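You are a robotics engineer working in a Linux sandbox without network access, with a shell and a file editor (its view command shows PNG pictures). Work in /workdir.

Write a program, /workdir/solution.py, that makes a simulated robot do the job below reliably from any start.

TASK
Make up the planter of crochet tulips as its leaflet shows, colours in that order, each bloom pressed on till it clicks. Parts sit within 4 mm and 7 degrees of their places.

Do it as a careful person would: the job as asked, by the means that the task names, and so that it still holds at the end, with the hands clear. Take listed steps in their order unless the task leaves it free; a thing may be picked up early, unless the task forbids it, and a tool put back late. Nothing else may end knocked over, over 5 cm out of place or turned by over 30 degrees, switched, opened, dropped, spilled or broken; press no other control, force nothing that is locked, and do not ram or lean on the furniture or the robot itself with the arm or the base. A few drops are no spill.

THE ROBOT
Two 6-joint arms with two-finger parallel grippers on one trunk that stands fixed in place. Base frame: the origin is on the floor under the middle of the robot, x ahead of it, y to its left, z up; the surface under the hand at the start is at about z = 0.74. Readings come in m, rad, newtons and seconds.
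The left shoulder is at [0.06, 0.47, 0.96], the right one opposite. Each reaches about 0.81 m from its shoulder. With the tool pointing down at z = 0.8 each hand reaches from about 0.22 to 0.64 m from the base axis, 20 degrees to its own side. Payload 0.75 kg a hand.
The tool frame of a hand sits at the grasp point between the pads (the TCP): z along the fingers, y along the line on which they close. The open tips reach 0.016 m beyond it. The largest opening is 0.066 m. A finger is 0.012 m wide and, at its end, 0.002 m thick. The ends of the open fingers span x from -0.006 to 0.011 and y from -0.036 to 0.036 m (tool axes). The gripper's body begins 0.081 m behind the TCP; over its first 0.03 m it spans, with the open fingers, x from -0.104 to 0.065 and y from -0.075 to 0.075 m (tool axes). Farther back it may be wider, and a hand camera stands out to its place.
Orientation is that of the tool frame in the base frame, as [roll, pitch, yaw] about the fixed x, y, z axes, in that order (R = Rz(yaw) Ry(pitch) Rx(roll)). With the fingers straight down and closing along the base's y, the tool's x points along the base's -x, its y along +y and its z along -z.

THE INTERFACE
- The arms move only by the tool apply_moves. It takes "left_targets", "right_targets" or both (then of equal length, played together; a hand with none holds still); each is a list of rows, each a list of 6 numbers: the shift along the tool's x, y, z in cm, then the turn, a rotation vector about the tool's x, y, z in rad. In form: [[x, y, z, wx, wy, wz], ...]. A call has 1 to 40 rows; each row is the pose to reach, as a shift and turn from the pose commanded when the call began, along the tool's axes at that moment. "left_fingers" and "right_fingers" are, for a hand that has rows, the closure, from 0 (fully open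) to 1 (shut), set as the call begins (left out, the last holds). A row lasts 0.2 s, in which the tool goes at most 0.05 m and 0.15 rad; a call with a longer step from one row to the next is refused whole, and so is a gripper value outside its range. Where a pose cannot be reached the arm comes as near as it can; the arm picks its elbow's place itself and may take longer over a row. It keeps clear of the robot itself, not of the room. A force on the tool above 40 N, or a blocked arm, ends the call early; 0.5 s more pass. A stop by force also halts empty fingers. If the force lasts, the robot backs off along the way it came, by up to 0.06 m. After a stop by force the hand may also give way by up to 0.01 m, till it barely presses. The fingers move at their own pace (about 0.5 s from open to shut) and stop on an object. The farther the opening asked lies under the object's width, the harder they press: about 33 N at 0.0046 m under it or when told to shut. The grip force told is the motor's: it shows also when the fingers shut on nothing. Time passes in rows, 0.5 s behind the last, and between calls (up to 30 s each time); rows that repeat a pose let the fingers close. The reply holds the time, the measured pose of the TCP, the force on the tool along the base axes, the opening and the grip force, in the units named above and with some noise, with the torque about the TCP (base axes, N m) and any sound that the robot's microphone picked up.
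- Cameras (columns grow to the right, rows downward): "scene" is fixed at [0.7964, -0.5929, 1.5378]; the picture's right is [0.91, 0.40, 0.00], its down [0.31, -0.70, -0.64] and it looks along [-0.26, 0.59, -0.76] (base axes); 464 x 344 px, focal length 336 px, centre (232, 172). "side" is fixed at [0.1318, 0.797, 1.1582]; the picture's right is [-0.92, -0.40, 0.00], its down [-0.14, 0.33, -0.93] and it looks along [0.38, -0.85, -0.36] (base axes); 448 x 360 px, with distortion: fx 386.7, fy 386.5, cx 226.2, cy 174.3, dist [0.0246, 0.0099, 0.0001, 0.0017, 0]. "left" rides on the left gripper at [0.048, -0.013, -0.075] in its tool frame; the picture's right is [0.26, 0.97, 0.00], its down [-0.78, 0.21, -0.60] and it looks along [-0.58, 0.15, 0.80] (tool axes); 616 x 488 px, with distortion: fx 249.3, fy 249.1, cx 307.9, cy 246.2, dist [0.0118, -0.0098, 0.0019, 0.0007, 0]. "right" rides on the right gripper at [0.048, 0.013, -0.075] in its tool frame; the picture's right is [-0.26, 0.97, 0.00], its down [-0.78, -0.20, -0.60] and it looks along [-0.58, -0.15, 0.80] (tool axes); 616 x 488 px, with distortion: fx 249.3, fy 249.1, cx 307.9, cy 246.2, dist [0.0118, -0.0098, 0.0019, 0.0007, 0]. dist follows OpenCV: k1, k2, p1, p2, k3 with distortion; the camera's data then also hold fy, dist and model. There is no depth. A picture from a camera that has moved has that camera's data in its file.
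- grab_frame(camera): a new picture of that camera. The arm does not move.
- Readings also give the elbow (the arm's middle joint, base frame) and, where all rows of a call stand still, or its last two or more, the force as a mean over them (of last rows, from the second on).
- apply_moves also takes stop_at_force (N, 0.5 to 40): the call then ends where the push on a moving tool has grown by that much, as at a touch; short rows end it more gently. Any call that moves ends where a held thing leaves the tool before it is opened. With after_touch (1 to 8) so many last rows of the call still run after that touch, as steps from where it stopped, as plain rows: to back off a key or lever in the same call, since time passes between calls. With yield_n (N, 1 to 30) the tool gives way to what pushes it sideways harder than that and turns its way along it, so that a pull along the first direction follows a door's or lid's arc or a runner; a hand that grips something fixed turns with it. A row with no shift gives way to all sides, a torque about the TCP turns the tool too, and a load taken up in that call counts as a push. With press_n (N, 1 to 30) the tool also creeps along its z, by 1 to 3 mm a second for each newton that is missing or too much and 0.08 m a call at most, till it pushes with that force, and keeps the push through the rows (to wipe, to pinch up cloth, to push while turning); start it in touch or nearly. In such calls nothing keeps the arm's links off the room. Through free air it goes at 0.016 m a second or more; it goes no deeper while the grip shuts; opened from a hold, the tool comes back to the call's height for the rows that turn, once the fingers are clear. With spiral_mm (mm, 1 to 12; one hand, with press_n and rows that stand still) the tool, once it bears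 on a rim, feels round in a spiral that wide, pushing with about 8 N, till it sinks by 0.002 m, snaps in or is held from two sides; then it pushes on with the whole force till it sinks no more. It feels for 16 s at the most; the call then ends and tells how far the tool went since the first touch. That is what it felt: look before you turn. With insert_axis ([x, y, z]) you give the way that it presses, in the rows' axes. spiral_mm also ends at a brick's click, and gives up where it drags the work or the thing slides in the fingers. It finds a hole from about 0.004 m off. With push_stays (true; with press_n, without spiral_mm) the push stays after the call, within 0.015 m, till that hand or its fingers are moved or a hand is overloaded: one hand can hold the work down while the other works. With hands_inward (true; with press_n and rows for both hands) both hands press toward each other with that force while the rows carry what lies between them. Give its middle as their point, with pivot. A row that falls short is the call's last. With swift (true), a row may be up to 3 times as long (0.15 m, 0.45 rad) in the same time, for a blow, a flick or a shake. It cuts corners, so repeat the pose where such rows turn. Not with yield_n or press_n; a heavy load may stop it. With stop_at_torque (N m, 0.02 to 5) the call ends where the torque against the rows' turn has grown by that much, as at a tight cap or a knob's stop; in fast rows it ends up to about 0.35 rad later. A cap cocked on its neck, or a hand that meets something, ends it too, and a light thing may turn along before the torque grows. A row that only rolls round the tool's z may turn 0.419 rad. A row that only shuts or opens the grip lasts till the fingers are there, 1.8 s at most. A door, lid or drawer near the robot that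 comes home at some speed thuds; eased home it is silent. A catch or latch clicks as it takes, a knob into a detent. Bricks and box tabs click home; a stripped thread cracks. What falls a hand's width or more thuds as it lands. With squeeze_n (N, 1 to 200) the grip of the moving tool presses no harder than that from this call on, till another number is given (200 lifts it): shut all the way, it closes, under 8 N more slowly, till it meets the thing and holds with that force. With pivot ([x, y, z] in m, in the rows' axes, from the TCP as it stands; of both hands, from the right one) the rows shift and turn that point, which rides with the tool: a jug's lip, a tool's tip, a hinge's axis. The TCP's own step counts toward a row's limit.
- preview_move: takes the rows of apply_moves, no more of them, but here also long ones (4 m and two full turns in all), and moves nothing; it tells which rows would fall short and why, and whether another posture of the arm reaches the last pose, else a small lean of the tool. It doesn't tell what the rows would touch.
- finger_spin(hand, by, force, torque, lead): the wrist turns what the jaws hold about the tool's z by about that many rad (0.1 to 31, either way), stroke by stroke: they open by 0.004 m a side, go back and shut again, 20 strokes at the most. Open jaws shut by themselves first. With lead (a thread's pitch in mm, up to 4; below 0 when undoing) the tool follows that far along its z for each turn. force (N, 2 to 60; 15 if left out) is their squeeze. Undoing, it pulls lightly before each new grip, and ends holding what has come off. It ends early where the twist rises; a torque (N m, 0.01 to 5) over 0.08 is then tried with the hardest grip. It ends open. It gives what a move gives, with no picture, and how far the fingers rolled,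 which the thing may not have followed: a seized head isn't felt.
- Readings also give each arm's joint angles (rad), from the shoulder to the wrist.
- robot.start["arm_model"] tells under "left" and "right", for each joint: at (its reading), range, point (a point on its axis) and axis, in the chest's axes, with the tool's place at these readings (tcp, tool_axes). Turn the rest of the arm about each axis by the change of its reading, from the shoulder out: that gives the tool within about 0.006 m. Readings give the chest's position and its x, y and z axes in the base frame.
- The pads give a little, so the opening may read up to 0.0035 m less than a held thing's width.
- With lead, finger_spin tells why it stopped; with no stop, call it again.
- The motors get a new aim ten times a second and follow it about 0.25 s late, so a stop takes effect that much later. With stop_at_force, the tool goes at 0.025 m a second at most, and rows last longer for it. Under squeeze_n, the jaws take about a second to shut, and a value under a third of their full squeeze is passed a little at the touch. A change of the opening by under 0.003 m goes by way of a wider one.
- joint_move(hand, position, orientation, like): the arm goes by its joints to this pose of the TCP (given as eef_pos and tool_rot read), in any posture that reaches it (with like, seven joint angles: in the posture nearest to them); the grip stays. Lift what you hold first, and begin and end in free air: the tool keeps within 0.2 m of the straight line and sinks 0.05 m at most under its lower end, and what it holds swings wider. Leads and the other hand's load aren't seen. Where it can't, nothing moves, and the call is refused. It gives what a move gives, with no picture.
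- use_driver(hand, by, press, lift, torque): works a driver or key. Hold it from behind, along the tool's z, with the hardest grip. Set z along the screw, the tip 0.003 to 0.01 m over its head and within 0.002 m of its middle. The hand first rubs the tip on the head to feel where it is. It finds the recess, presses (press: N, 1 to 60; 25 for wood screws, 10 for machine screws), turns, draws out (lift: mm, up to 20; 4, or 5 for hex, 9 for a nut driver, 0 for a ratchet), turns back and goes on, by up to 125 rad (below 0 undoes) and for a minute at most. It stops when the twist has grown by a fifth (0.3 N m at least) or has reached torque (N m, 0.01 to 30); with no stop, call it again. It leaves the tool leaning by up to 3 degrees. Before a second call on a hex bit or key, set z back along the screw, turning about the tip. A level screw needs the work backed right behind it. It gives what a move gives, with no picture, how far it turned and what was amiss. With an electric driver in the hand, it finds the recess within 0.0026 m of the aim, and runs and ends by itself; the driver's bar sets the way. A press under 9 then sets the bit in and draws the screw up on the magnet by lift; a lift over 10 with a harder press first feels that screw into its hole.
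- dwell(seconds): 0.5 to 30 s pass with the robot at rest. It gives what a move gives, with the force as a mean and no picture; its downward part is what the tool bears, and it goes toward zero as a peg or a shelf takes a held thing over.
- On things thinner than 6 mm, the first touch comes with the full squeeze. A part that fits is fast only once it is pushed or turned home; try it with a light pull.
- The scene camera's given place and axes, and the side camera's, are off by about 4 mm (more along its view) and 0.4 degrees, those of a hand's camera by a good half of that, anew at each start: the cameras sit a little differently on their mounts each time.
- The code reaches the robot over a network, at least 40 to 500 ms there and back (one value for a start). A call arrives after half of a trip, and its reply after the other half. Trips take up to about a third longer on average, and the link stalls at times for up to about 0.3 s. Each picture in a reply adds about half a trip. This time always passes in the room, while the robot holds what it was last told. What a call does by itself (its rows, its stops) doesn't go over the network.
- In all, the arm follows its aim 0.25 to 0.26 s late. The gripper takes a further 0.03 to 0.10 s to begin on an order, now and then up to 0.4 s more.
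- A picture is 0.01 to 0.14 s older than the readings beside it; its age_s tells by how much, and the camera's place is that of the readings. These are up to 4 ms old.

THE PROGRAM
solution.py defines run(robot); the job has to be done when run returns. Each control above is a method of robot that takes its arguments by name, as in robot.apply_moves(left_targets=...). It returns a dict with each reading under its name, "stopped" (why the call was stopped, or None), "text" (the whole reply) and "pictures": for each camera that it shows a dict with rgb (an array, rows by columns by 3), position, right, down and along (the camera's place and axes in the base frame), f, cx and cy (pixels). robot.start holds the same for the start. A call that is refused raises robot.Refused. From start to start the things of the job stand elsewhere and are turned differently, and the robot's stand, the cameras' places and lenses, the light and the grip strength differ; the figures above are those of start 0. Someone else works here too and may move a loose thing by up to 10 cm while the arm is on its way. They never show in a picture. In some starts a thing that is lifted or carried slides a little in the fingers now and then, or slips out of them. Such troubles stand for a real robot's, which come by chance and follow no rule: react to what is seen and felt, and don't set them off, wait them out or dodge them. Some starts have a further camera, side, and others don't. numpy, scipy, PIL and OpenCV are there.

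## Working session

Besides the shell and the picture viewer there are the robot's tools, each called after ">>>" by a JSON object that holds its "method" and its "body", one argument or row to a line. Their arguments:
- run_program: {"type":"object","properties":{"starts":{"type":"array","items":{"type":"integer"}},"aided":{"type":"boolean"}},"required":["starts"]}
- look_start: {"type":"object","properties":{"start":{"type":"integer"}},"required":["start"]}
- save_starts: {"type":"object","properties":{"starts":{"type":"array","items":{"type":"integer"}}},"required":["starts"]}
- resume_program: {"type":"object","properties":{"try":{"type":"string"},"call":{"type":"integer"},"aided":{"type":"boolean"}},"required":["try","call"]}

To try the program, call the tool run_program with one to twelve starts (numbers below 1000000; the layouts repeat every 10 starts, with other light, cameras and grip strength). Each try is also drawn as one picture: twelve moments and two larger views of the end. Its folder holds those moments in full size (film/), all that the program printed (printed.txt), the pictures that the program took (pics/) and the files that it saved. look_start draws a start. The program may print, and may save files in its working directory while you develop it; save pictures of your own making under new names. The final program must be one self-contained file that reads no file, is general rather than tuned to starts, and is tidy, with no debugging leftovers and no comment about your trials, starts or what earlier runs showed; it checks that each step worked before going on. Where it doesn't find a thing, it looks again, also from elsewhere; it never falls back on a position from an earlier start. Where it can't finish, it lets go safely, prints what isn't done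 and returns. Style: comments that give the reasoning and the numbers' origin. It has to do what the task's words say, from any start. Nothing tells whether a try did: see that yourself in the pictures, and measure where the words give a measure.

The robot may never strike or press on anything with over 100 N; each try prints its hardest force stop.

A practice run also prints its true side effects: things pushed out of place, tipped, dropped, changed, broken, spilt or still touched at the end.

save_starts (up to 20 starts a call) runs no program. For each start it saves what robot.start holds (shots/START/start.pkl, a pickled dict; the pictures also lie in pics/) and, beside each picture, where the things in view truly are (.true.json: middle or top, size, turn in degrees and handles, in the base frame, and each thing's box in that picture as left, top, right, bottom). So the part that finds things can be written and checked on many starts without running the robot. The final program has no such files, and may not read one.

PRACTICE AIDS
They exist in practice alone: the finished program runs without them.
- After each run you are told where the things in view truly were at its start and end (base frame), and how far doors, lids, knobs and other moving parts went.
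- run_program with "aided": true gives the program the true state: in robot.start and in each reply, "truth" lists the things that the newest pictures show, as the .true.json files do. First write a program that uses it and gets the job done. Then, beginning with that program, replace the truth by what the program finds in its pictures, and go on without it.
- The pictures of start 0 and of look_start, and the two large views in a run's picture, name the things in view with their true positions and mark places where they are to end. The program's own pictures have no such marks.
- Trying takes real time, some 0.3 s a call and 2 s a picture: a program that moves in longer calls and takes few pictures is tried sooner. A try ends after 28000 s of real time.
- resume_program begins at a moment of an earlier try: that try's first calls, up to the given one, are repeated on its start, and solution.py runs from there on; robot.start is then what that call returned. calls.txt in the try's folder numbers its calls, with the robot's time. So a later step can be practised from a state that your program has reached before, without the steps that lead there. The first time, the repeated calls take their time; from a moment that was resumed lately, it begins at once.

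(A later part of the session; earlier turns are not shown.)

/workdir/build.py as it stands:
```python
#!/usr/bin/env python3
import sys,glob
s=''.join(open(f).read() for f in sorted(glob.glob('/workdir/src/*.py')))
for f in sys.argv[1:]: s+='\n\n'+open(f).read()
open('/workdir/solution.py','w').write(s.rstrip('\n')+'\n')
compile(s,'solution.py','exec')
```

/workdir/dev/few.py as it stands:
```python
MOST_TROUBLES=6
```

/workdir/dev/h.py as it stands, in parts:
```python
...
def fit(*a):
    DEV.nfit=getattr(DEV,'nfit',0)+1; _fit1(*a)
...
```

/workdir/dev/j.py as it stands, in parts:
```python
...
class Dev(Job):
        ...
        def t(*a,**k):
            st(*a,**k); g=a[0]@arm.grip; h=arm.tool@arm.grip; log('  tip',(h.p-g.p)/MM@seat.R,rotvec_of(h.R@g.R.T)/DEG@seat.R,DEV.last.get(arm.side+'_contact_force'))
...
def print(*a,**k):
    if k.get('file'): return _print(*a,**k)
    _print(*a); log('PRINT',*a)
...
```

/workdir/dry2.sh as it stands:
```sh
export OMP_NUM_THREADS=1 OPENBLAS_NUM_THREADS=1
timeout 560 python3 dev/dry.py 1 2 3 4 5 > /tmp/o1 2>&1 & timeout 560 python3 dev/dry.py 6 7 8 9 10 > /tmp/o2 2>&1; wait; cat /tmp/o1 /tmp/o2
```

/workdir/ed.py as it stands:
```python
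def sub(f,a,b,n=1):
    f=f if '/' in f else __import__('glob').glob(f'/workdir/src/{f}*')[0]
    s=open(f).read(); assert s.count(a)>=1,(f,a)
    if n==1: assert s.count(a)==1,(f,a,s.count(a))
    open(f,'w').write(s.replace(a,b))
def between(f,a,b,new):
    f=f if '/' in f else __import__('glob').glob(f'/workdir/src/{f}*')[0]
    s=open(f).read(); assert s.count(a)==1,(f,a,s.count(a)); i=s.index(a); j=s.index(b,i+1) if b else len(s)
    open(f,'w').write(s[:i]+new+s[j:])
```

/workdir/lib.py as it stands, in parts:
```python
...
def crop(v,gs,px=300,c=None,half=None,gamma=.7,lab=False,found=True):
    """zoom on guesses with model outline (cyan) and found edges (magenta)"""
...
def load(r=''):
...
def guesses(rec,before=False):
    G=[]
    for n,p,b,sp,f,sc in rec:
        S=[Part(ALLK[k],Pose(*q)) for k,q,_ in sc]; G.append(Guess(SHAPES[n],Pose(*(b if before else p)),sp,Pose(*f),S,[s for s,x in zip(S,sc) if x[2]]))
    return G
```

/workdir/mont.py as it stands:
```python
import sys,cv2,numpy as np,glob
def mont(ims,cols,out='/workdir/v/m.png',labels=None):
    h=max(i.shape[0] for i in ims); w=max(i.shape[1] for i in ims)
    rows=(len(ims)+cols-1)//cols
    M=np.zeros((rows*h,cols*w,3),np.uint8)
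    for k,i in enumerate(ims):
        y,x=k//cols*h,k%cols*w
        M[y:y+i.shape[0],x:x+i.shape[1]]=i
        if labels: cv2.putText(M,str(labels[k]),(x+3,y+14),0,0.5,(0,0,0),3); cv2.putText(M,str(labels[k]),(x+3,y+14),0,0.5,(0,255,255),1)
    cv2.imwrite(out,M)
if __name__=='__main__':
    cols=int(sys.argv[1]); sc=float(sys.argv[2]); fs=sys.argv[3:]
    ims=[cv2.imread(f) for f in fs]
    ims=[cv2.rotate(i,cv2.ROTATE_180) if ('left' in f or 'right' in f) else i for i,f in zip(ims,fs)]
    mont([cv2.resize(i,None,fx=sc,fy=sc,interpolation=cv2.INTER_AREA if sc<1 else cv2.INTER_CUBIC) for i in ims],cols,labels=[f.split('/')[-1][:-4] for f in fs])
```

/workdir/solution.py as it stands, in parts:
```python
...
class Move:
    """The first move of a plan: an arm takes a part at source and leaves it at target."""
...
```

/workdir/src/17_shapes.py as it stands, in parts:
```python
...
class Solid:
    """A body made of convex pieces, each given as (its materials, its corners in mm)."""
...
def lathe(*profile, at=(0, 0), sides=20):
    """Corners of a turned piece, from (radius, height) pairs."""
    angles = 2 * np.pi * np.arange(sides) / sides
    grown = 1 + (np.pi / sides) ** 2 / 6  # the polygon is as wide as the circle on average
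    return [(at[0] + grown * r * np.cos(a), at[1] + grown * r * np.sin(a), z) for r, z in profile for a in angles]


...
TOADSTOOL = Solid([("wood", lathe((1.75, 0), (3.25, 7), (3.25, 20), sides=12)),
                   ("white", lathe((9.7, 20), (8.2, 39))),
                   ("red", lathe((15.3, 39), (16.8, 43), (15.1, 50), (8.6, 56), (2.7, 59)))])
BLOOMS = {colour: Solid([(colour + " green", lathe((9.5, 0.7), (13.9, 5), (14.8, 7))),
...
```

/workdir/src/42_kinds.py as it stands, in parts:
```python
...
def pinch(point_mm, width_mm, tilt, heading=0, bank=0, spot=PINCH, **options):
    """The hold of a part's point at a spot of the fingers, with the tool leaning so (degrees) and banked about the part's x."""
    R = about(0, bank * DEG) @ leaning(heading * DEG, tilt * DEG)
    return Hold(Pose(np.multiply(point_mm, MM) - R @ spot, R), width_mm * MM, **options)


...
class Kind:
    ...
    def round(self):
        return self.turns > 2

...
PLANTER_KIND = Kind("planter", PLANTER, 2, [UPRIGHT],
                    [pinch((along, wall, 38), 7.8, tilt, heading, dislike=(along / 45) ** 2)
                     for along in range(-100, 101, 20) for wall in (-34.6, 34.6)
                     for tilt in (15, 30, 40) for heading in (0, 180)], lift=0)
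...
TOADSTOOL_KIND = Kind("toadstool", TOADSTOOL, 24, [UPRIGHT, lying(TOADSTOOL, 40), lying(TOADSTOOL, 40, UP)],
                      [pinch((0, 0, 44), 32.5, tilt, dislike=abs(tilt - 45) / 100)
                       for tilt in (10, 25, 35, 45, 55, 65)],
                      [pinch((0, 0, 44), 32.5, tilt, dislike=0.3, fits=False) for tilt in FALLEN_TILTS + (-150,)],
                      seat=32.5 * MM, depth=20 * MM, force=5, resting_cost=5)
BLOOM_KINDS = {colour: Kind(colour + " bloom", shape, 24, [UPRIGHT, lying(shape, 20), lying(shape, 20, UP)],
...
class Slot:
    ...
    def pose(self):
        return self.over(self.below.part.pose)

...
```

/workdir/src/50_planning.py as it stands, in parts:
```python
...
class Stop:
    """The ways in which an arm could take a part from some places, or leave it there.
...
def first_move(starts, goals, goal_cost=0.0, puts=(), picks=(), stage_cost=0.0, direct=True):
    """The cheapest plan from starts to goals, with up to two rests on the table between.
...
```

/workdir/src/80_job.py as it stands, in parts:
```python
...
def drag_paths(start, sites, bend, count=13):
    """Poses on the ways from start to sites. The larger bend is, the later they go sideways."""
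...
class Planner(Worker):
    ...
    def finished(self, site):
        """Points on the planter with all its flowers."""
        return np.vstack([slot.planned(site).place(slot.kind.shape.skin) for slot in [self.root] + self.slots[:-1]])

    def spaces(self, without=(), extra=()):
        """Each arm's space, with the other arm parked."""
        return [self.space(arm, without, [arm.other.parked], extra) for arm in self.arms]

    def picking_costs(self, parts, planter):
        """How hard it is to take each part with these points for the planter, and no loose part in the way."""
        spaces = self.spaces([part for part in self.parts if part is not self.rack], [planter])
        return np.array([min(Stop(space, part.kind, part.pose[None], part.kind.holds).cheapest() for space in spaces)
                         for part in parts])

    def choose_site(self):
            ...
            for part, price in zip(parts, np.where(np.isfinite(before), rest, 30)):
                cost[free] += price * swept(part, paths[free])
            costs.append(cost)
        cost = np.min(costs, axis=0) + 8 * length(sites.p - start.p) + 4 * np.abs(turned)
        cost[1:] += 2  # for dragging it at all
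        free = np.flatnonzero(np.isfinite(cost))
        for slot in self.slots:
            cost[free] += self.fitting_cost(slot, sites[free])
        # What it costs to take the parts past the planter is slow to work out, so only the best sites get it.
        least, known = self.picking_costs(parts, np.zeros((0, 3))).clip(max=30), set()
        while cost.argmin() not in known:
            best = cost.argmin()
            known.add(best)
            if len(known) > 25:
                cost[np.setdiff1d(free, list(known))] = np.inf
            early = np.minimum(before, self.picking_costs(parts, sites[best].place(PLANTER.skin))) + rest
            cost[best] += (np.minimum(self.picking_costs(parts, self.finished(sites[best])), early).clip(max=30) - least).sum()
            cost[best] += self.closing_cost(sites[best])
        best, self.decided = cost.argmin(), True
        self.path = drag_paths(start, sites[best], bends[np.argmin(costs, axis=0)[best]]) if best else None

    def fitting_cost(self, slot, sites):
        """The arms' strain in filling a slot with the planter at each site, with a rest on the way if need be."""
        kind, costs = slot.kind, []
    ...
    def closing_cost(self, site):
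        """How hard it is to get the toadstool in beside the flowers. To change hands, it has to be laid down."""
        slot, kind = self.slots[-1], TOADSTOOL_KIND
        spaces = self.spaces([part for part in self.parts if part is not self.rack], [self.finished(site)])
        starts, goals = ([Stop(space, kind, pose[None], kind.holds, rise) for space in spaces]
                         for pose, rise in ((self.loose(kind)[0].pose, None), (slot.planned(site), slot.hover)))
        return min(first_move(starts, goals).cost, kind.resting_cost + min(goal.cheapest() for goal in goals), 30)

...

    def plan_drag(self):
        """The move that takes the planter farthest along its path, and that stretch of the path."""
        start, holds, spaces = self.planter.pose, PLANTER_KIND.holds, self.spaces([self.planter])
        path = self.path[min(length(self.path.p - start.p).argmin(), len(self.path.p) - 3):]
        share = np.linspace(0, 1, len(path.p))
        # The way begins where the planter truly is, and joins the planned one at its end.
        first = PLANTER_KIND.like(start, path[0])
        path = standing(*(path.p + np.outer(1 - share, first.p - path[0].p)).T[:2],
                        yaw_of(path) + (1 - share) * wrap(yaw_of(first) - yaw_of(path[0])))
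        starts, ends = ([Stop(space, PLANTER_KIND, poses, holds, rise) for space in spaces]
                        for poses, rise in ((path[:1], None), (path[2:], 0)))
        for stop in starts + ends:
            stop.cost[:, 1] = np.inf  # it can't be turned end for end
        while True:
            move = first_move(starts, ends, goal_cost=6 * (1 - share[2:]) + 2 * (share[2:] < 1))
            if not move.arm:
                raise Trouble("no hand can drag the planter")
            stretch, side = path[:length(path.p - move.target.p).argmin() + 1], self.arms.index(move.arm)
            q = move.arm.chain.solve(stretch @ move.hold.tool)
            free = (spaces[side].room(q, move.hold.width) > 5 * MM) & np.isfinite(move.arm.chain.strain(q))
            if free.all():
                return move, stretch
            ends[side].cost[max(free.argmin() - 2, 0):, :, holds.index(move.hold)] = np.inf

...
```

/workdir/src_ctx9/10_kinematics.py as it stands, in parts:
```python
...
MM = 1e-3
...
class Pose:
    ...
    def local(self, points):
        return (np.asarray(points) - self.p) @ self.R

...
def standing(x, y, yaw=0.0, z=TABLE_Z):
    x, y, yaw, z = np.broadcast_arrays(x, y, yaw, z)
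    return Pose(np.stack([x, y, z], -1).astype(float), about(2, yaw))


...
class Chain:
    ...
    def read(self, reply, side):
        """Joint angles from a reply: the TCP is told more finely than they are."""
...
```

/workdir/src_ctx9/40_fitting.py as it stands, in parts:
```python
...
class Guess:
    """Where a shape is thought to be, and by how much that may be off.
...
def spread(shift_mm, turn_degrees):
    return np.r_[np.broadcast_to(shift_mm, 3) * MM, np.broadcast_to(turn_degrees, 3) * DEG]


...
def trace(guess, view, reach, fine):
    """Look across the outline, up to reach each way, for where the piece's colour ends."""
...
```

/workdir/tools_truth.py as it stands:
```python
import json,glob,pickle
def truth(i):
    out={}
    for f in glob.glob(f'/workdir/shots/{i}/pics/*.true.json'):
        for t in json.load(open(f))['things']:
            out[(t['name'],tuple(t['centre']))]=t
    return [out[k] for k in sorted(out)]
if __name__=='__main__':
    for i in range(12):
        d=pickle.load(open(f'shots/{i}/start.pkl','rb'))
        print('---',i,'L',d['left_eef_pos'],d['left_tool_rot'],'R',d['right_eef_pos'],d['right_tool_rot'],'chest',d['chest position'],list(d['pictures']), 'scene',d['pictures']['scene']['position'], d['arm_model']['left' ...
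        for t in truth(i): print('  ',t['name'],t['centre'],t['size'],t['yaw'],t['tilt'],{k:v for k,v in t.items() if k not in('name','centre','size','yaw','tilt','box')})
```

```bash
cd /workdir && cat sv.py | cut -c1-220; sed -n 50,80p lib.py | cut -c1-220; cat dev/shapefit.py | head -50 | cut -c1-200
```

```text
#!/usr/bin/env python3
# sv.py RUN cols px idx...   (idx: N = whole picture, Nf = crop on last fit, Nl = labels, N.k f = k-th fit)
exec(open('/workdir/lib.py').read())
link,V,st=load(sys.argv[1].strip('-')); cols,px=int(sys.argv[2]),int(sys.argv[3]); ims=[]; labs=[]; toks=[]
for a in sys.argv[4:]:
    suf=a.lstrip('0123456789:.-'); core=a[:len(a)-len(suf)]
    toks+=[(str(i),suf) for i in range(len(V))[slice(*[int(x) if x else None for x in core.split(':')])]] if ':' in core else [(core,suf)]
for core,suf in toks:
    i,k=(core.split('.')+['-1'])[:2]; v=V[int(i)]
    if suf and v.fits and 'w' not in suf:
        G=guesses(v.fits[int(k)],'b' in suf); half=None
        if 'z' in suf: im=crop(v,G,px,c=G[0].pose.p,half=.035,lab='l' in suf)
        else: im=crop(v,G,px,lab='l' in suf)
    else:
        im=labim(v.labels)[::-1,::-1] if 'l' in suf else (255*(bgr(v)/255.)**.75).astype(np.uint8)
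        im=cv2.resize(np.ascontiguousarray(im),(px,px*488//616),interpolation=cv2.INTER_AREA)
    ims.append(im); labs.append(f'{int(i)%len(V)}{v.arm.side[0]} c{v.call}')
mont(ims,cols,labels=labs)
def load(r=''):
    d=pickle.load(open(rundir(r)+'/views.pkl','rb')); link=Link(types.SimpleNamespace(start=d['start'])); V=[]
    F=sorted((f for f in glob.glob(rundir(r)+'/pics/*.png') if '/000_' not in f),key=lambda f:int(f.split('/')[-1].split('_')[0]))[-len(d['views']):]
    for a,s in zip(link.arms.values(),d['state']['arms']):
        a.chain.errors=s['errors']; a.chain.anchor=Pose(*s['anchor']); a.grey=s['grey']; a.finger_pixels=s['finger_pixels']
    for x in d['views']:
        v=View.__new__(View); v.__dict__.update(x); v.pose=Pose(*x['pose']); v.arm=link.arms[x['side']]; v.other=(v.arm.other,*x['oq']); v.file=F[len(V)]; V.append(v)
        if x['call']<67 and len(V)<=30 and 'ck66.pkl' in os.listdir(rundir(r)): v.pose=v.arm.chain.camera(v.q)
    return link,V,d['state']
def guesses(rec,before=False):
    G=[]
    for n,p,b,sp,f,sc in rec:
        S=[Part(ALLK[k],Pose(*q)) for k,q,_ in sc]; G.append(Guess(SHAPES[n],Pose(*(b if before else p)),sp,Pose(*f),S,[s for s,x in zip(S,sc) if x[2]]))
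    return G
exec(open('/workdir/lib.py').read())
def bl(st,th): return [[(x*w/2,side*(y+t),z) for y,z,w in pair for x in(-1,1) for t in(-th,th)] for side in(-1,1) for pair in zip(st,st[1:])]
M={
'planter':(lambda p:[("clay",slab(p[0]-2*p[5],p[1]-2*p[5],(0,),p[4])+slab(p[0],p[1],(p[3],p[2]-p[3]),p[4])+slab(p[0]-2*p[3],p[1]-2*p[3],(p[2],),p[4]))],[309,77,46,1.5,3,1.5],[2,2,.1,2,2,2],7),
'pad':(lambda p:[("soil dark",slab(p[0],p[1],(0,40))),("soil dark",slab(p[2],p[3],(40,p[4])))]+[("wood",lathe((p[6],p[5]-.2),(p[6],p[5]),at=(h[0]/MM*p[7]/125,h[1]/MM*p[8]/8),sides=12)) for h in HOLES]
'planter':(lambda p:[("clay",slab(309-2*p[0],77-2*p[0],(0,),p[2])+slab(309,77,(p[0],46-p[1]),p[2])+slab(309-2*p[1],77-2*p[1],(46,),p[2]))],[3,3,4],[2,2,2],7),
'pad':(lambda p:[("soil dark",slab(290-2*p[0],58-2*p[0],(0,))+slab(290,58,(4,p[1]-2))+slab(290-2*p[2],58-2*p[2],(p[1],)))]+[("wood",lathe((p[3],52.3),(p[3],52.5),at=h/MM,sides=12)) for h in HOLES],[1,
'rack':(lambda p:[("wood other soil dark white",slab(p[0],p[1],(0,p[2]),2))],[262,48,28],[20,20,20],7),
'stem':(lambda p:[("wood",lathe((1.75,0),(3.25,7),(3.25,22),sides=12)),("green",lathe((p[0],22),(p[0],123),sides=12)),("",lathe((1.8,123),(1.8,135),sides=8))],[3.25],[1],2.5),
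'leaf':(lambda p:[("green",c) for c in [lathe((p[0],0),(p[0],p[1])),lathe((p[2],p[1]),(p[2],p[3]))]+bl([(p[4],20,p[5]),(p[6],36,p[7]),(p[8],56,p[9]),(p[10],p[11],p[12])],p[13])],[12,5,9,28,9,14,14,20,
'toad':(lambda p:[("wood",lathe((1.75,0),(3,6),(3,20),sides=12)),("white",lathe((p[0],20),(p[1],39))),("red",lathe((p[2],39),(p[3],43),(p[4],50),(p[5],56),(p[6],59)))],[10,8.5,16,17,15,9,3],[1,1,1,1,1
'red':(lambda p:[("green",lathe((10,0),(12.5,4))),("red",lathe((p[0],4),(p[1],12),(p[2],22),(p[3],33),(p[4],p[5])))],[12.5,15.8,17,16,14,40],[1,1,1,1,1,1],2.5),
}
D={n:(survey(n)[1],pickle.load(open(f'data/poses{n}.pkl','rb'))) for n in (1,3,4,6,9,10)}
for name in sys.argv[1:]:
    f,p0,sg,spc=M[name]; p0=np.array(p0,float); p=p0.copy(); sg=np.array(sg,float)
    inst=[(n,Pose(*x)) for n in D for x in D[n][1][name][:2]]
    for it in range(4):
        sh=Solid(f(p),spc*MM); rows=[]; ag=[]
        for k,(n,pose) in enumerate(inst):
            g=Guess(sh,pose,spread(5,[4,4,1] if name=='stem' else [.3,.3,5])); fit([g],D[n][0],5*MM); inst[k]=(n,g.pose); ag.append(g.agreement)
            for v in D[n][0]:
                e=trace(g,v,(5 if it<2 and name=='rack' else 2)*MM,True); ok=np.isfinite(e.offset); o=e.outward[ok]@g.pose.R
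                rows.append(np.c_[o,(o*g.pose.local(e.points[ok])).sum(1)+e.offset[ok],e.piece[ok],np.full(ok.sum(),k),np.sqrt(e.span[ok]/(4*MM))/np.hypot(.5*e.pixel[ok],.4*MM)])
        R=np.vstack(rows); pc=R[:,4].astype(int); kk=R[:,5].astype(int)
        def res(x):
            P=f(x[:len(p)]); t=x[len(p):].reshape(-1,3)*MM; h=np.zeros(len(R))
            for j,(_,c) in enumerate(P): h[pc==j]=(R[pc==j,:3]@np.array(c).T*MM).max(1,initial=-9)
            return np.r_[(h+(R[:,:3]*t[kk]).sum(1)-R[:,3])*R[:,6],5*(x[:len(p)]-p0)/sg,t.ravel()/MM/3]
        r=least_squares(lambda x:(lambda r:np.r_[np.sign(r[:len(R)])*np.sqrt(np.log1p(r[:len(R)]**2)),r[len(R):]])(res(x)),np.r_[p,np.zeros(3*len(inst))],max_nfev=8); p=r.x[:len(p)]
        if it in(0,3): print(name,p.round(1),'agree',np.mean(ag).round(2),'mad',np.median(np.abs(res(r.x)[:len(R)]/R[:,6]))/MM,flush=True)
```

```bash
cd /workdir && cat > /tmp/tv.py <<'EOF'
exec(open('/workdir/lib.py').read())
ims=[];labs=[]
for run,idx in (('046_start12',[173,175,179,180,185,186]),):
    link,V,st=load(run)
    for i in idx:
        v=V[i]
        rec=[r for r in v.fits if r[0][0]=='TOADSTOOL'][0]
        g=guesses(rec)[0]
        ims.append(crop(v,[g],330)); labs.append(str(i))
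    for i in idx:
        v=V[i]
        rec=[r for r in v.fits if r[0][0]=='TOADSTOOL'][0]
        g=guesses(rec)[0]
        ims.append(crop(v,[g],330,lab=True,found=False)); labs.append(str(i))
mont(ims,6,labels=labs)
EOF
python3 /tmp/tv.py
```

```text
(no output)
```

View /workdir/v/m.png

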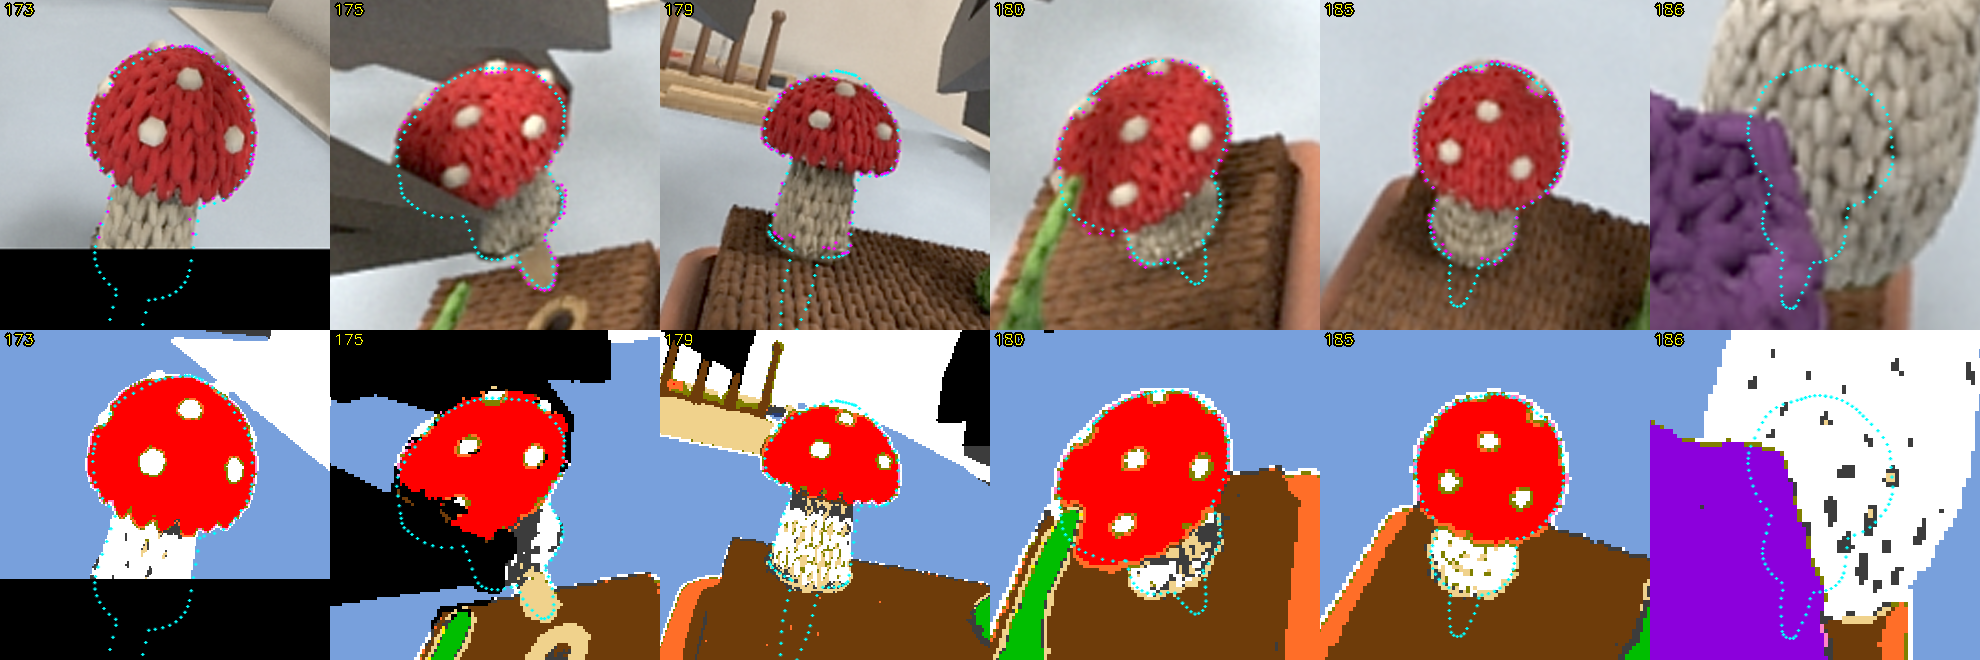

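```bash
cd /workdir && cat > dev/toadfit.py <<'EOF'
exec(open('/workdir/lib.py').read())
f=lambda p:[("wood",lathe((1.75,0),(3.25,7),(3.25,20),sides=12)),("white dark",lathe((p[0],20.5),(p[1],24),(p[2],39))),("red",lathe((p[3],p[8]),(p[4],43),(p[5],50),(p[6],56),(p[7],59)))]
p0=np.array([8.5,9.5,8.2,15.3,16.8,15.1,8.6,2.7,39]); p=p0.copy(); sg=np.ones(9)*1.5
inst=[]
for run in ['046_start12','046_start15','046_start16','046_start18','043_start2','043_start8']:
    try: link,V,st=load(run)
    except Exception as e: print(run,e); continue
    recs={}
    for v in V:
        for r in v.fits:
            if r[0][0]=='TOADSTOOL': recs.setdefault(id(r),(r,[]))[1].append(v)
    for r,vs in recs.values():
        if len(vs)<2: continue
        G=guesses(r); g=G[0]
        if len(G)>1 and r[1][0]=='PAD': z=G[1].pose.p[2]+32.5*MM; g.pose=standing(*g.pose.p[:2],0,z); inst.append([run,'fitted',g,vs])
        elif len(G)>1: inst.append([run,'held',g,vs])
print(len(inst),[(r,k,len(v)) for r,k,g,v in inst])
for it in range(5):
    sh=Solid(f(p)); rows=[]; ag=[]
    for k,(run,how,g0,vs) in enumerate(inst):
        g=Guess(sh,g0.pose,spread((3,3,.05),(.3,.3,1)) if how=='fitted' else spread(3,(2,2,1)),None,g0.screens); fit([g],vs,3*MM); inst[k][2]=g; ag.append(g.agreement)
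        if g.agreement<.4: continue
        for v in vs:
            e=trace(g,v,2*MM,True); ok=np.isfinite(e.offset); o=e.outward[ok]@g.pose.R
            rows.append(np.c_[o,(o*g.pose.local(e.points[ok])).sum(1)+e.offset[ok],e.piece[ok],np.full(ok.sum(),k),np.sqrt(e.span[ok]/(4*MM))/np.hypot(.5*e.pixel[ok],.4*MM)])
    R=np.vstack(rows); pc=R[:,4].astype(int); kk=R[:,5].astype(int); free=np.array([[3,3,.4 if i[1]=='fitted' else 3] for i in inst])
    def res(x):
        P=f(x[:len(p)]); t=x[len(p):].reshape(-1,3)*MM; h=np.zeros(len(R))
        for j,(_,c) in enumerate(P): h[pc==j]=(R[pc==j,:3]@np.array(c).T*MM).max(1,initial=-9)
        return np.r_[(h+(R[:,:3]*t[kk]).sum(1)-R[:,3])*R[:,6],2*(x[:len(p)]-p0)/sg,(t/free).ravel()/MM*3]
    r=least_squares(lambda x:(lambda r:np.r_[np.sign(r[:len(R)])*np.sqrt(np.log1p(r[:len(R)]**2)),r[len(R):]])(res(x)),np.r_[p,np.zeros(3*len(inst))],max_nfev=8); p=r.x[:len(p)]
    print(p.round(1),'agree',np.mean(ag).round(2),'mad',np.median(np.abs(res(r.x)[:len(R)]/R[:,6]))/MM,flush=True)
for name,sh in(('old',TOADSTOOL),('new',Solid(f(p)))):
    out=[];ag=[]
    for run,how,g0,vs in inst:
        g=Guess(sh,g0.pose,spread(3,(2,2,1)),None,g0.screens); fit([g],vs,5*MM); ag.append(g.agreement)
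        if how=='fitted': out.append((g.pose.p-g0.pose.p)[2]/MM)
    print(name,np.round(out,1),np.round(ag,2))
EOF
export OMP_NUM_THREADS=1 OPENBLAS_NUM_THREADS=1; time python3 dev/toadfit.py 2>&1 | cut -c1-400
```

```text
043_start8 list index out of range
16 [('046_start12', 'held', 2), ('046_start12', 'fitted', 2), ('046_start12', 'fitted', 6), ('046_start12', 'fitted', 2), ('046_start12', 'fitted', 6), ('046_start12', 'fitted', 6), ('046_start12', 'fitted', 6), ('046_start15', 'held', 2), ('046_start15', 'fitted', 2), ('046_start15', 'fitted', 6), ('046_start16', 'held', 2), ('046_start16', 'held', 2), ('046_start16', 'fitted', 2), ('046_start16'
[ 9.   9.5  8.2 15.2 16.9 16.2 11.1  2.5 40.9] agree 0.65 mad 0.4080771201176517
[ 9.3  9.5  8.1 15.8 17.  16.4 11.6  2.2 41.5] agree 0.74 mad 0.38873167379320506
[ 9.1  9.5  8.2 15.8 17.  16.5 11.8  2.5 41.5] agree 0.75 mad 0.3952929567652974
[ 9.4  9.4  8.2 15.8 17.  16.5 11.4  2.7 41.5] agree 0.75 mad 0.3859435538790257
[ 9.2  9.5  8.2 15.8 17.1 16.2 11.7  2.2 41.5] agree 0.75 mad 0.3837746732595418
old [2.2 2.5 1.3 2.2 2.1 1.2 1.6 1.6 2.2 2.3 2.  2.6] [0.68 0.68 0.81 0.5  0.72 0.75 0.75 0.73 0.79 0.7  0.56 0.55 0.34 0.48 0.66 0.72]
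new [ 0.2  0.7  0.8  0.2  0.3 -0.6  0.1 -0.1  0.5  0.3  0.5  0.8] [0.76 0.8  0.78 0.82 0.76 0.77 0.79 0.87 0.85 0.74 0.64 0.65 0.62 0.66 0.72 0.74]
real	0m11.133s
user	0m10.270s
sys	0m0.750s
```

```bash
cd /workdir && cat > /tmp/e4.py <<'EOF'
import sys; sys.path.insert(0,'/workdir')
from ed import *
sub('17','''                   ("white", lathe((9.7, 20), (8.2, 39))),
                   ("red", lathe((15.3, 39), (16.8, 43), (15.1, 50), (8.6, 56), (2.7, 59)))])''','''                   ("white dark", lathe((9.3, 20.5), (9.5, 24), (8.1, 41.5))),
                   ("red", lathe((15.8, 41.5), (17, 43), (16.4, 50), (11.6, 56), (2.5, 59)))])''')
sub('42','pinch((0, 0, 44), 32.5','pinch((0, 0, 45.5), 32.5',0)
sub('42','force=5, resting_cost=5)','force=5, resting_cost=4)')
sub('80','''            cost[best] += self.closing_cost(sites[best])
        best, self.decided = cost.argmin(), True
        self.path = drag_paths(start, sites[best], bends[np.argmin(costs, axis=0)[best]]) if best else None
''','''            cost[best] += self.closing_cost(sites[best])
            if best:
                stops = self.drag_stops(path_to(best), self.spaces([part for part in self.parts if part is not self.rack]))
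                cost[best] += min(first_move(*stops, goal_cost=[np.inf] * 10 + [0]).cost, 10)
        self.path, self.decided = path_to(cost.argmin()), True
''')
sub('80','''        # What it costs to take the parts past the planter is slow to work out, so only the best sites get it.
''','''
        def path_to(site):
            return drag_paths(start, sites[site], bends[np.argmin(costs, axis=0)[site]]) if site else None

        # The costs that ask for the room round the hand are slow to work out, so only the best sites get them.
''')
sub('80','''    def plan_drag(self):''','''    def drag_stops(self, path, spaces):
        """For each arm, the ways to take the planter at a path's start, and to leave it from its third pose on."""
        starts, ends = ([Stop(space, PLANTER_KIND, poses, PLANTER_KIND.holds, rise) for space in spaces]
                        for poses, rise in ((path[:1], None), (path[2:], 0)))
        for stop in starts + ends:
            stop.cost[:, 1] = np.inf  # it can't be turned end for end
        return starts, ends

    def plan_drag(self):''')
sub('80','''        starts, ends = ([Stop(space, PLANTER_KIND, poses, holds, rise) for space in spaces]
                        for poses, rise in ((path[:1], None), (path[2:], 0)))
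        for stop in starts + ends:
            stop.cost[:, 1] = np.inf  # it can't be turned end for end
        while True:''','''        starts, ends = self.drag_stops(path, spaces)
        while True:''')
sub('80','goal_cost=[np.inf] * 10 + [0]','goal_cost=10 * (np.arange(len(stops[1][0].cost))[::-1] > 0)')
sub('80','''                stops = self.drag_stops(path_to(best), self.spaces([part for part in self.parts if part is not self.rack]))
                cost[best] += min(first_move(*stops, goal_cost=10 * (np.arange(len(stops[1][0].cost))[::-1] > 0)).cost, 10)
''','''                cost[best] += min(first_move(*self.drag_stops(path_to(best)[[0, -1]], self.bare_spaces())).cost, 10)
''')
sub('80','''and to leave it from its third pose on."""''','''and to leave it at its other poses."""''')
sub('80','(path[2:], 0)))','(path[1:], 0)))')
sub('80','goal_cost=6 * (1 - share[2:]) + 2 * (share[2:] < 1))','goal_cost=6 * (1 - share[1:]) + 2 * (share[1:] < 1))')
sub('80','ends[side].cost[max(free.argmin() - 2, 0):','ends[side].cost[max(free.argmin() - 1, 0):')
sub('80','''    def picking_costs(self, parts, planter):''','''    def bare_spaces(self, *extra):
        """The same, as if the rack were the only part on the table."""
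        return self.spaces([part for part in self.parts if part is not self.rack], extra)

    def picking_costs(self, parts, planter):''')
sub('80','spaces = self.spaces([part for part in self.parts if part is not self.rack], [planter])','spaces = self.bare_spaces(planter)')
sub('80','spaces = self.spaces([part for part in self.parts if part is not self.rack], [self.finished(site)])','spaces = self.bare_spaces(self.finished(site))')
EOF
python3 /tmp/e4.py && time sh dry2.sh 2>&1 | cut -c1-900
```

```text
1 site [52,6,100] 18s pa>[28,4]:L3.0 DRAG:L0.9@19[52,6,100] pa:L1.2 (27,87) (34,117) st:L0.1 (21,102) st:L0.4 (21,102) st:L0.4 (21,102) st:L0.0 (21,102) st:L0.5 (21,117) le:L1.9 (26,72) le:L2.0 (26,57) le>[26,0]:L5.9 le:R2.0 (21,91) le:L2.1 (21,72) le>[65,45]:L5.7 le:L2.3 (26,87) re>[33,-12]:R3.2 re:L0.0 (21,116) ye:L0.0 (21,116) pu:R0.6 (21,84) wh:R0.1 (21,106) pi:R0.1 (21,106) to:R0.0 (21,91) DONE 49s
2 site [42,7,-167] 21s re>[37,36]:L4.5 DRAG:L0.0@0[42,7,-167] pa:R1.5 (27,93) (27,63) st:L0.5 (26,102) st:L0.0 (26,71) st:L0.4 (26,86) st:L0.4 (21,101) st:L0.0 (21,101) le:L2.5 (21,116) le:L2.4 (17,117) le:L4.4 (21,116) le>[65,49]:L5.4 le:L2.1 (17,117) le>[52,40]:L5.8 le:L2.1 (17,117) re:L0.0 (21,86) ye:R1.0 (17,101) pu:R0.1 (17,123) wh:R0.1 (17,122) pi:R2.3 (17,108) to:L0.2 (26,86) DONE 49s
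3 site [42,4,72] 39s wh>[53,-19]:R2.8 pa>[28,38]:L3.3 to>[49,51]:L5.6 DRAG:L0.1@0[42,4,72] pa:L1.2 (27,97) (43,127) st:L0.0 (21,98) st:L0.4 (21,98) st:L0.4 (21,98) st:L0.5 (21,113) st:L0.0 (21,98) le>[44,50]:L5.5 le:L2.3 (21,99) le:L2.1 (21,114) le:L4.7 (21,116) le>[63,56]:L5.7 le:L2.1 (21,114) le>[65,47]:L6.7 le:L2.1 (17,114) re:L0.1 (21,112) ye:R1.5 (17,101) pu:R0.0 (21,108) wh:R0.0 (21,108) pi:L0.0 (21,113) to:L0.7 (21,99) DONE 88s
4 site [34,12,95] 54s pi>[52,-16]:R2.9 ye>[45,45]:L3.4 pa>[28,-26]:R3.3 to>[26,41]:L5.3 DRAG:L0.1@0[34,12,95] pa:R1.2 (27,88) (34,118) st:L0.0 (21,103) st:L0.4 (26,106) st:L0.4 (26,106) st:L0.0 (26,106) st:L0.5 (26,89) le:L1.6 (21,137) le:L1.7 (21,137) le:L2.0 (21,104) le:L2.2 (21,104) le>[64,19]:L5.7 le:L2.1 (17,104) re:L3.3 (21,127) ye:L0.0 (21,133) pu:R0.2 (37,103) wh:R0.0 (21,117) pi:R0.0 (17,117) to:L0.7 (21,89) DONE 93s
5 site [52,-1,73] 4s pa>[64,-37]:R3.8 DRAG:R0.8@-19[52,-1,73] pa:R1.5 (27,94) (34,64) st:L0.4 (21,100) st:L0.5 (26,85) st:L0.4 (21,100) st:L0.5 (26,84) st:L0.0 (26,84) le:L2.3 (26,100) le:L2.1 (21,115) le>[34,11]:L5.7 le:R2.1 (26,65) le>[64,35]:L5.3 le:L2.2 (21,100) le>[65,28]:L6.3 le:L2.1 (17,115) re:R2.9 (17,110) ye:L0.0 (21,114) pu:R0.2 (21,94) wh:R0.0 (21,109) pi:R0.0 (21,109) to:R0.2 (21,95) DONE 37s
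6 site [54,-1,52] 33s pa>[37,-41]:R3.5 DRAG:R0.6@-20[54,-1,52] pa:R1.8 (27,88) (34,118) st:L0.2 (21,104) st:L0.8 (26,74) st:L0.5 (21,104) st:L0.5 (21,119) st:L0.1 (21,104) le:L2.0 (21,104) le:L2.1 (21,119) le:L2.5 (17,119) le:L2.5 (26,104) le>[64,39]:L5.8 le:L2.4 (21,104) re>[39,-2]:R3.3 re:L0.2 (21,89) ye:R0.7 (17,104) pu:R0.7 (21,103) wh:R0.0 (21,103) pi:R0.0 (21,103) to:L0.3 (21,105) DONE 51s
7 site [38,0,60] 22s ye>[32,-32]:R2.8 pa>[29,13]:L3.8 DRAG:R0.6@0[38,0,60] pa:L1.2 (27,98) (34,128) st:L0.0 (26,82) st:L0.4 (26,97) st:L0.4 (26,97) st:L0.5 (26,112) st:L0.0 (26,97) le:L3.8 (21,112) le:L5.0 (21,113) le:L3.5 (21,115) le>[36,28]:L5.5 le:L2.3 (21,113) le>[32,20]:L5.4 le:L2.1 (21,113) re:R0.6 (17,113) ye:R0.0 (21,112) pu:R0.5 (17,128) wh:R0.0 (17,127) pi:R0.0 (21,112) to:L0.4 (21,98) DONE 63s
8 site [36,4,66] 75s ye>[33,-30]:R2.9 pi>[35,33]:L3.2 pa>[62,48]:L3.5 DRAG:R0.3@0[36,4,66] pa:L1.2 (27,89) (43,119) st:L0.0 (21,105) st:L0.4 (26,105) st:L0.4 (21,120) st:L0.5 (26,105) st:L0.0 (21,105) le:L2.3 (21,91) le:L2.5 (21,105) le:L3.5 (21,105) le:L4.9 (21,105) le>[33,24]:L5.5 le:L2.1 (17,121) re:R1.2 (17,102) ye:R0.1 (17,131) pu:L8.1 (21,83) wh:R0.0 (17,116) pi:L0.0 (17,120) to:L1.3 (21,105) DONE 123s
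9 site [34,6,74] 66s pi>[27,-22]:R3.0 pa>[29,46]:L3.3 DRAG:L0.0@0[34,6,74] pa:L1.2 (34,96) (34,126) st:L0.0 (21,97) st:L0.4 (21,112) st:L0.4 (26,112) st:L0.0 (26,112) st:L0.5 (21,112) le:L1.8 (21,143) le:L2.0 (17,112) le:L2.9 (21,112) le>[53,41]:L5.2 le:L2.1 (21,112) le>[63,42]:L6.3 le:L2.2 (21,112) re:R1.1 (17,112) ye:R0.2 (17,112) pu:R3.3 (17,105) wh:R0.0 (21,112) pi:R0.0 (21,112) to:L0.6 (26,97) DONE 101s
10 site [44,-1,71] 22s ye>[42,-31]:R2.8 pa>[26,9]:R3.3 DRAG:R0.5@-20[44,-1,71] pa:R1.2 (27,91) (27,61) st:L0.0 (21,101) st:L0.4 (21,101) st:L0.4 (21,101) st:L0.5 (26,101) st:L0.0 (21,101) le:L2.4 (21,101) le:L2.1 (17,116) le:L2.0 (21,116) le:L2.8 (21,116) le>[63,31]:L5.7 le:L2.1 (17,116) re:R0.8 (17,123) ye:R0.1 (21,108) pu:R0.0 (21,107) wh:R0.0 (21,107) pi:R0.0 (21,107) to:R0.3 (21,108) DONE 44s
real	6m22.639s
user	11m15.758s
sys	0m16.218s
```

>>> {"method": "look_start", "body": {
  "start": 2
}}

```text
time_s: 0.0
left_eef_pos: [0.2443, 0.7816, 1.013]
left_tool_rot: [-3.119, -0.014, -3.138]
left_contact_force: [0.2, 0.1, -0.1]
left_torque: [0.0, 0.01, -0.02]
left_gripper_width: 0.0659
left_grasp_force: 0.0
left_joint angles: [-1.037, 0.038, 0.0, 1.682, -0.002, 1.449, -1.033]
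left_elbow: [0.0961, 0.5311, 1.2581]
right_eef_pos: [0.3507, -0.0088, 0.9567]
right_tool_rot: [-3.121, -0.014, -3.135]
right_contact_force: [-1.4, -1.1, -1.0]
right_torque: [0.06, -0.02, 0.0]
right_gripper_width: 0.0659
right_grasp_force: 0.1
right_joint angles: [1.009, 0.766, 0.0, 0.731, 0.002, 1.669, 1.0]
right_elbow: [0.1939, -0.2579, 1.135]
chest position: [0.0, 0.0001, 0.9599]
chest axes: [[1.0, 0.0, 0.0], [0.0, 1.0, 0.0], [0.0, 0.0, 1.0]]
pictures: runs/048_start2/pics/000_scene.png, runs/048_start2/pics/000_right.png, runs/048_start2/pics/000_left.png, runs/048_start2/pics/000_side.png
```

View /workdir/runs/048_start2/pics/000_scene.png

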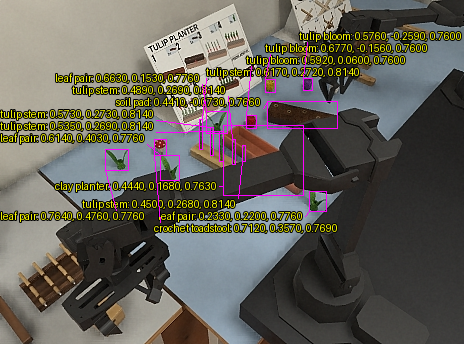

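```bash
cd /workdir && python3 -c "
from tools_truth import truth
for n in range(10):
    T=truth(n); print(n,[(t['name'],t.get('yaw'),t['centre'][:2]) for t in (T.values() if isinstance(T,dict) else T) if 'planter' in t['name'] or 'pad' in t['name']])
" | cut -c1-250; ls runs/046_start12 | head -20
```

```text
0 [('clay planter', -94.0, [0.561, -0.029]), ('soil pad', -95.0, [0.449, -0.032])]
1 [('clay planter', 85.0, [0.601, 0.064]), ('soil pad', -96.0, [0.485, 0.097])]
2 [('clay planter', 176.0, [0.444, 0.168]), ('soil pad', 21.0, [0.441, -0.073])]
3 [('clay planter', -92.0, [0.614, 0.125]), ('soil pad', 88.0, [0.444, 0.073])]
4 [('clay planter', -84.0, [0.573, 0.125]), ('soil pad', -96.0, [0.354, 0.069])]
5 [('clay planter', 88.0, [0.59, -0.024]), ('soil pad', 9.0, [0.339, -0.002])]
6 [('clay planter', -83.0, [0.615, -0.139]), ('soil pad', -97.0, [0.486, -0.126])]
7 [('clay planter', -90.0, [0.566, -0.049]), ('soil pad', 90.0, [0.37, -0.101])]
8 [('clay planter', 96.0, [0.552, -0.06]), ('soil pad', -90.0, [0.445, 0.05])]
9 [('clay planter', -91.0, [0.565, 0.077]), ('soil pad', -93.0, [0.454, 0.103])]
calls.txt
ck119.pkl
ck132.pkl
ck176.pkl
ck214.pkl
ck250.pkl
ck287.pkl
ck324.pkl
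ck362.pkl
ck395.pkl
ck438.pkl
ck477.pkl
ck497.pkl
ck535.pkl
ck558.pkl
ck593.pkl
ck632.pkl
ck66.pkl
ck671.pkl
ck698.pkl
```

```bash
cd /workdir
./build.py dev/h.py dev/j.py dev/few.py && python3 -c "import ast;ast.parse(open('solution.py').read())"
```

```text
(no output)
```

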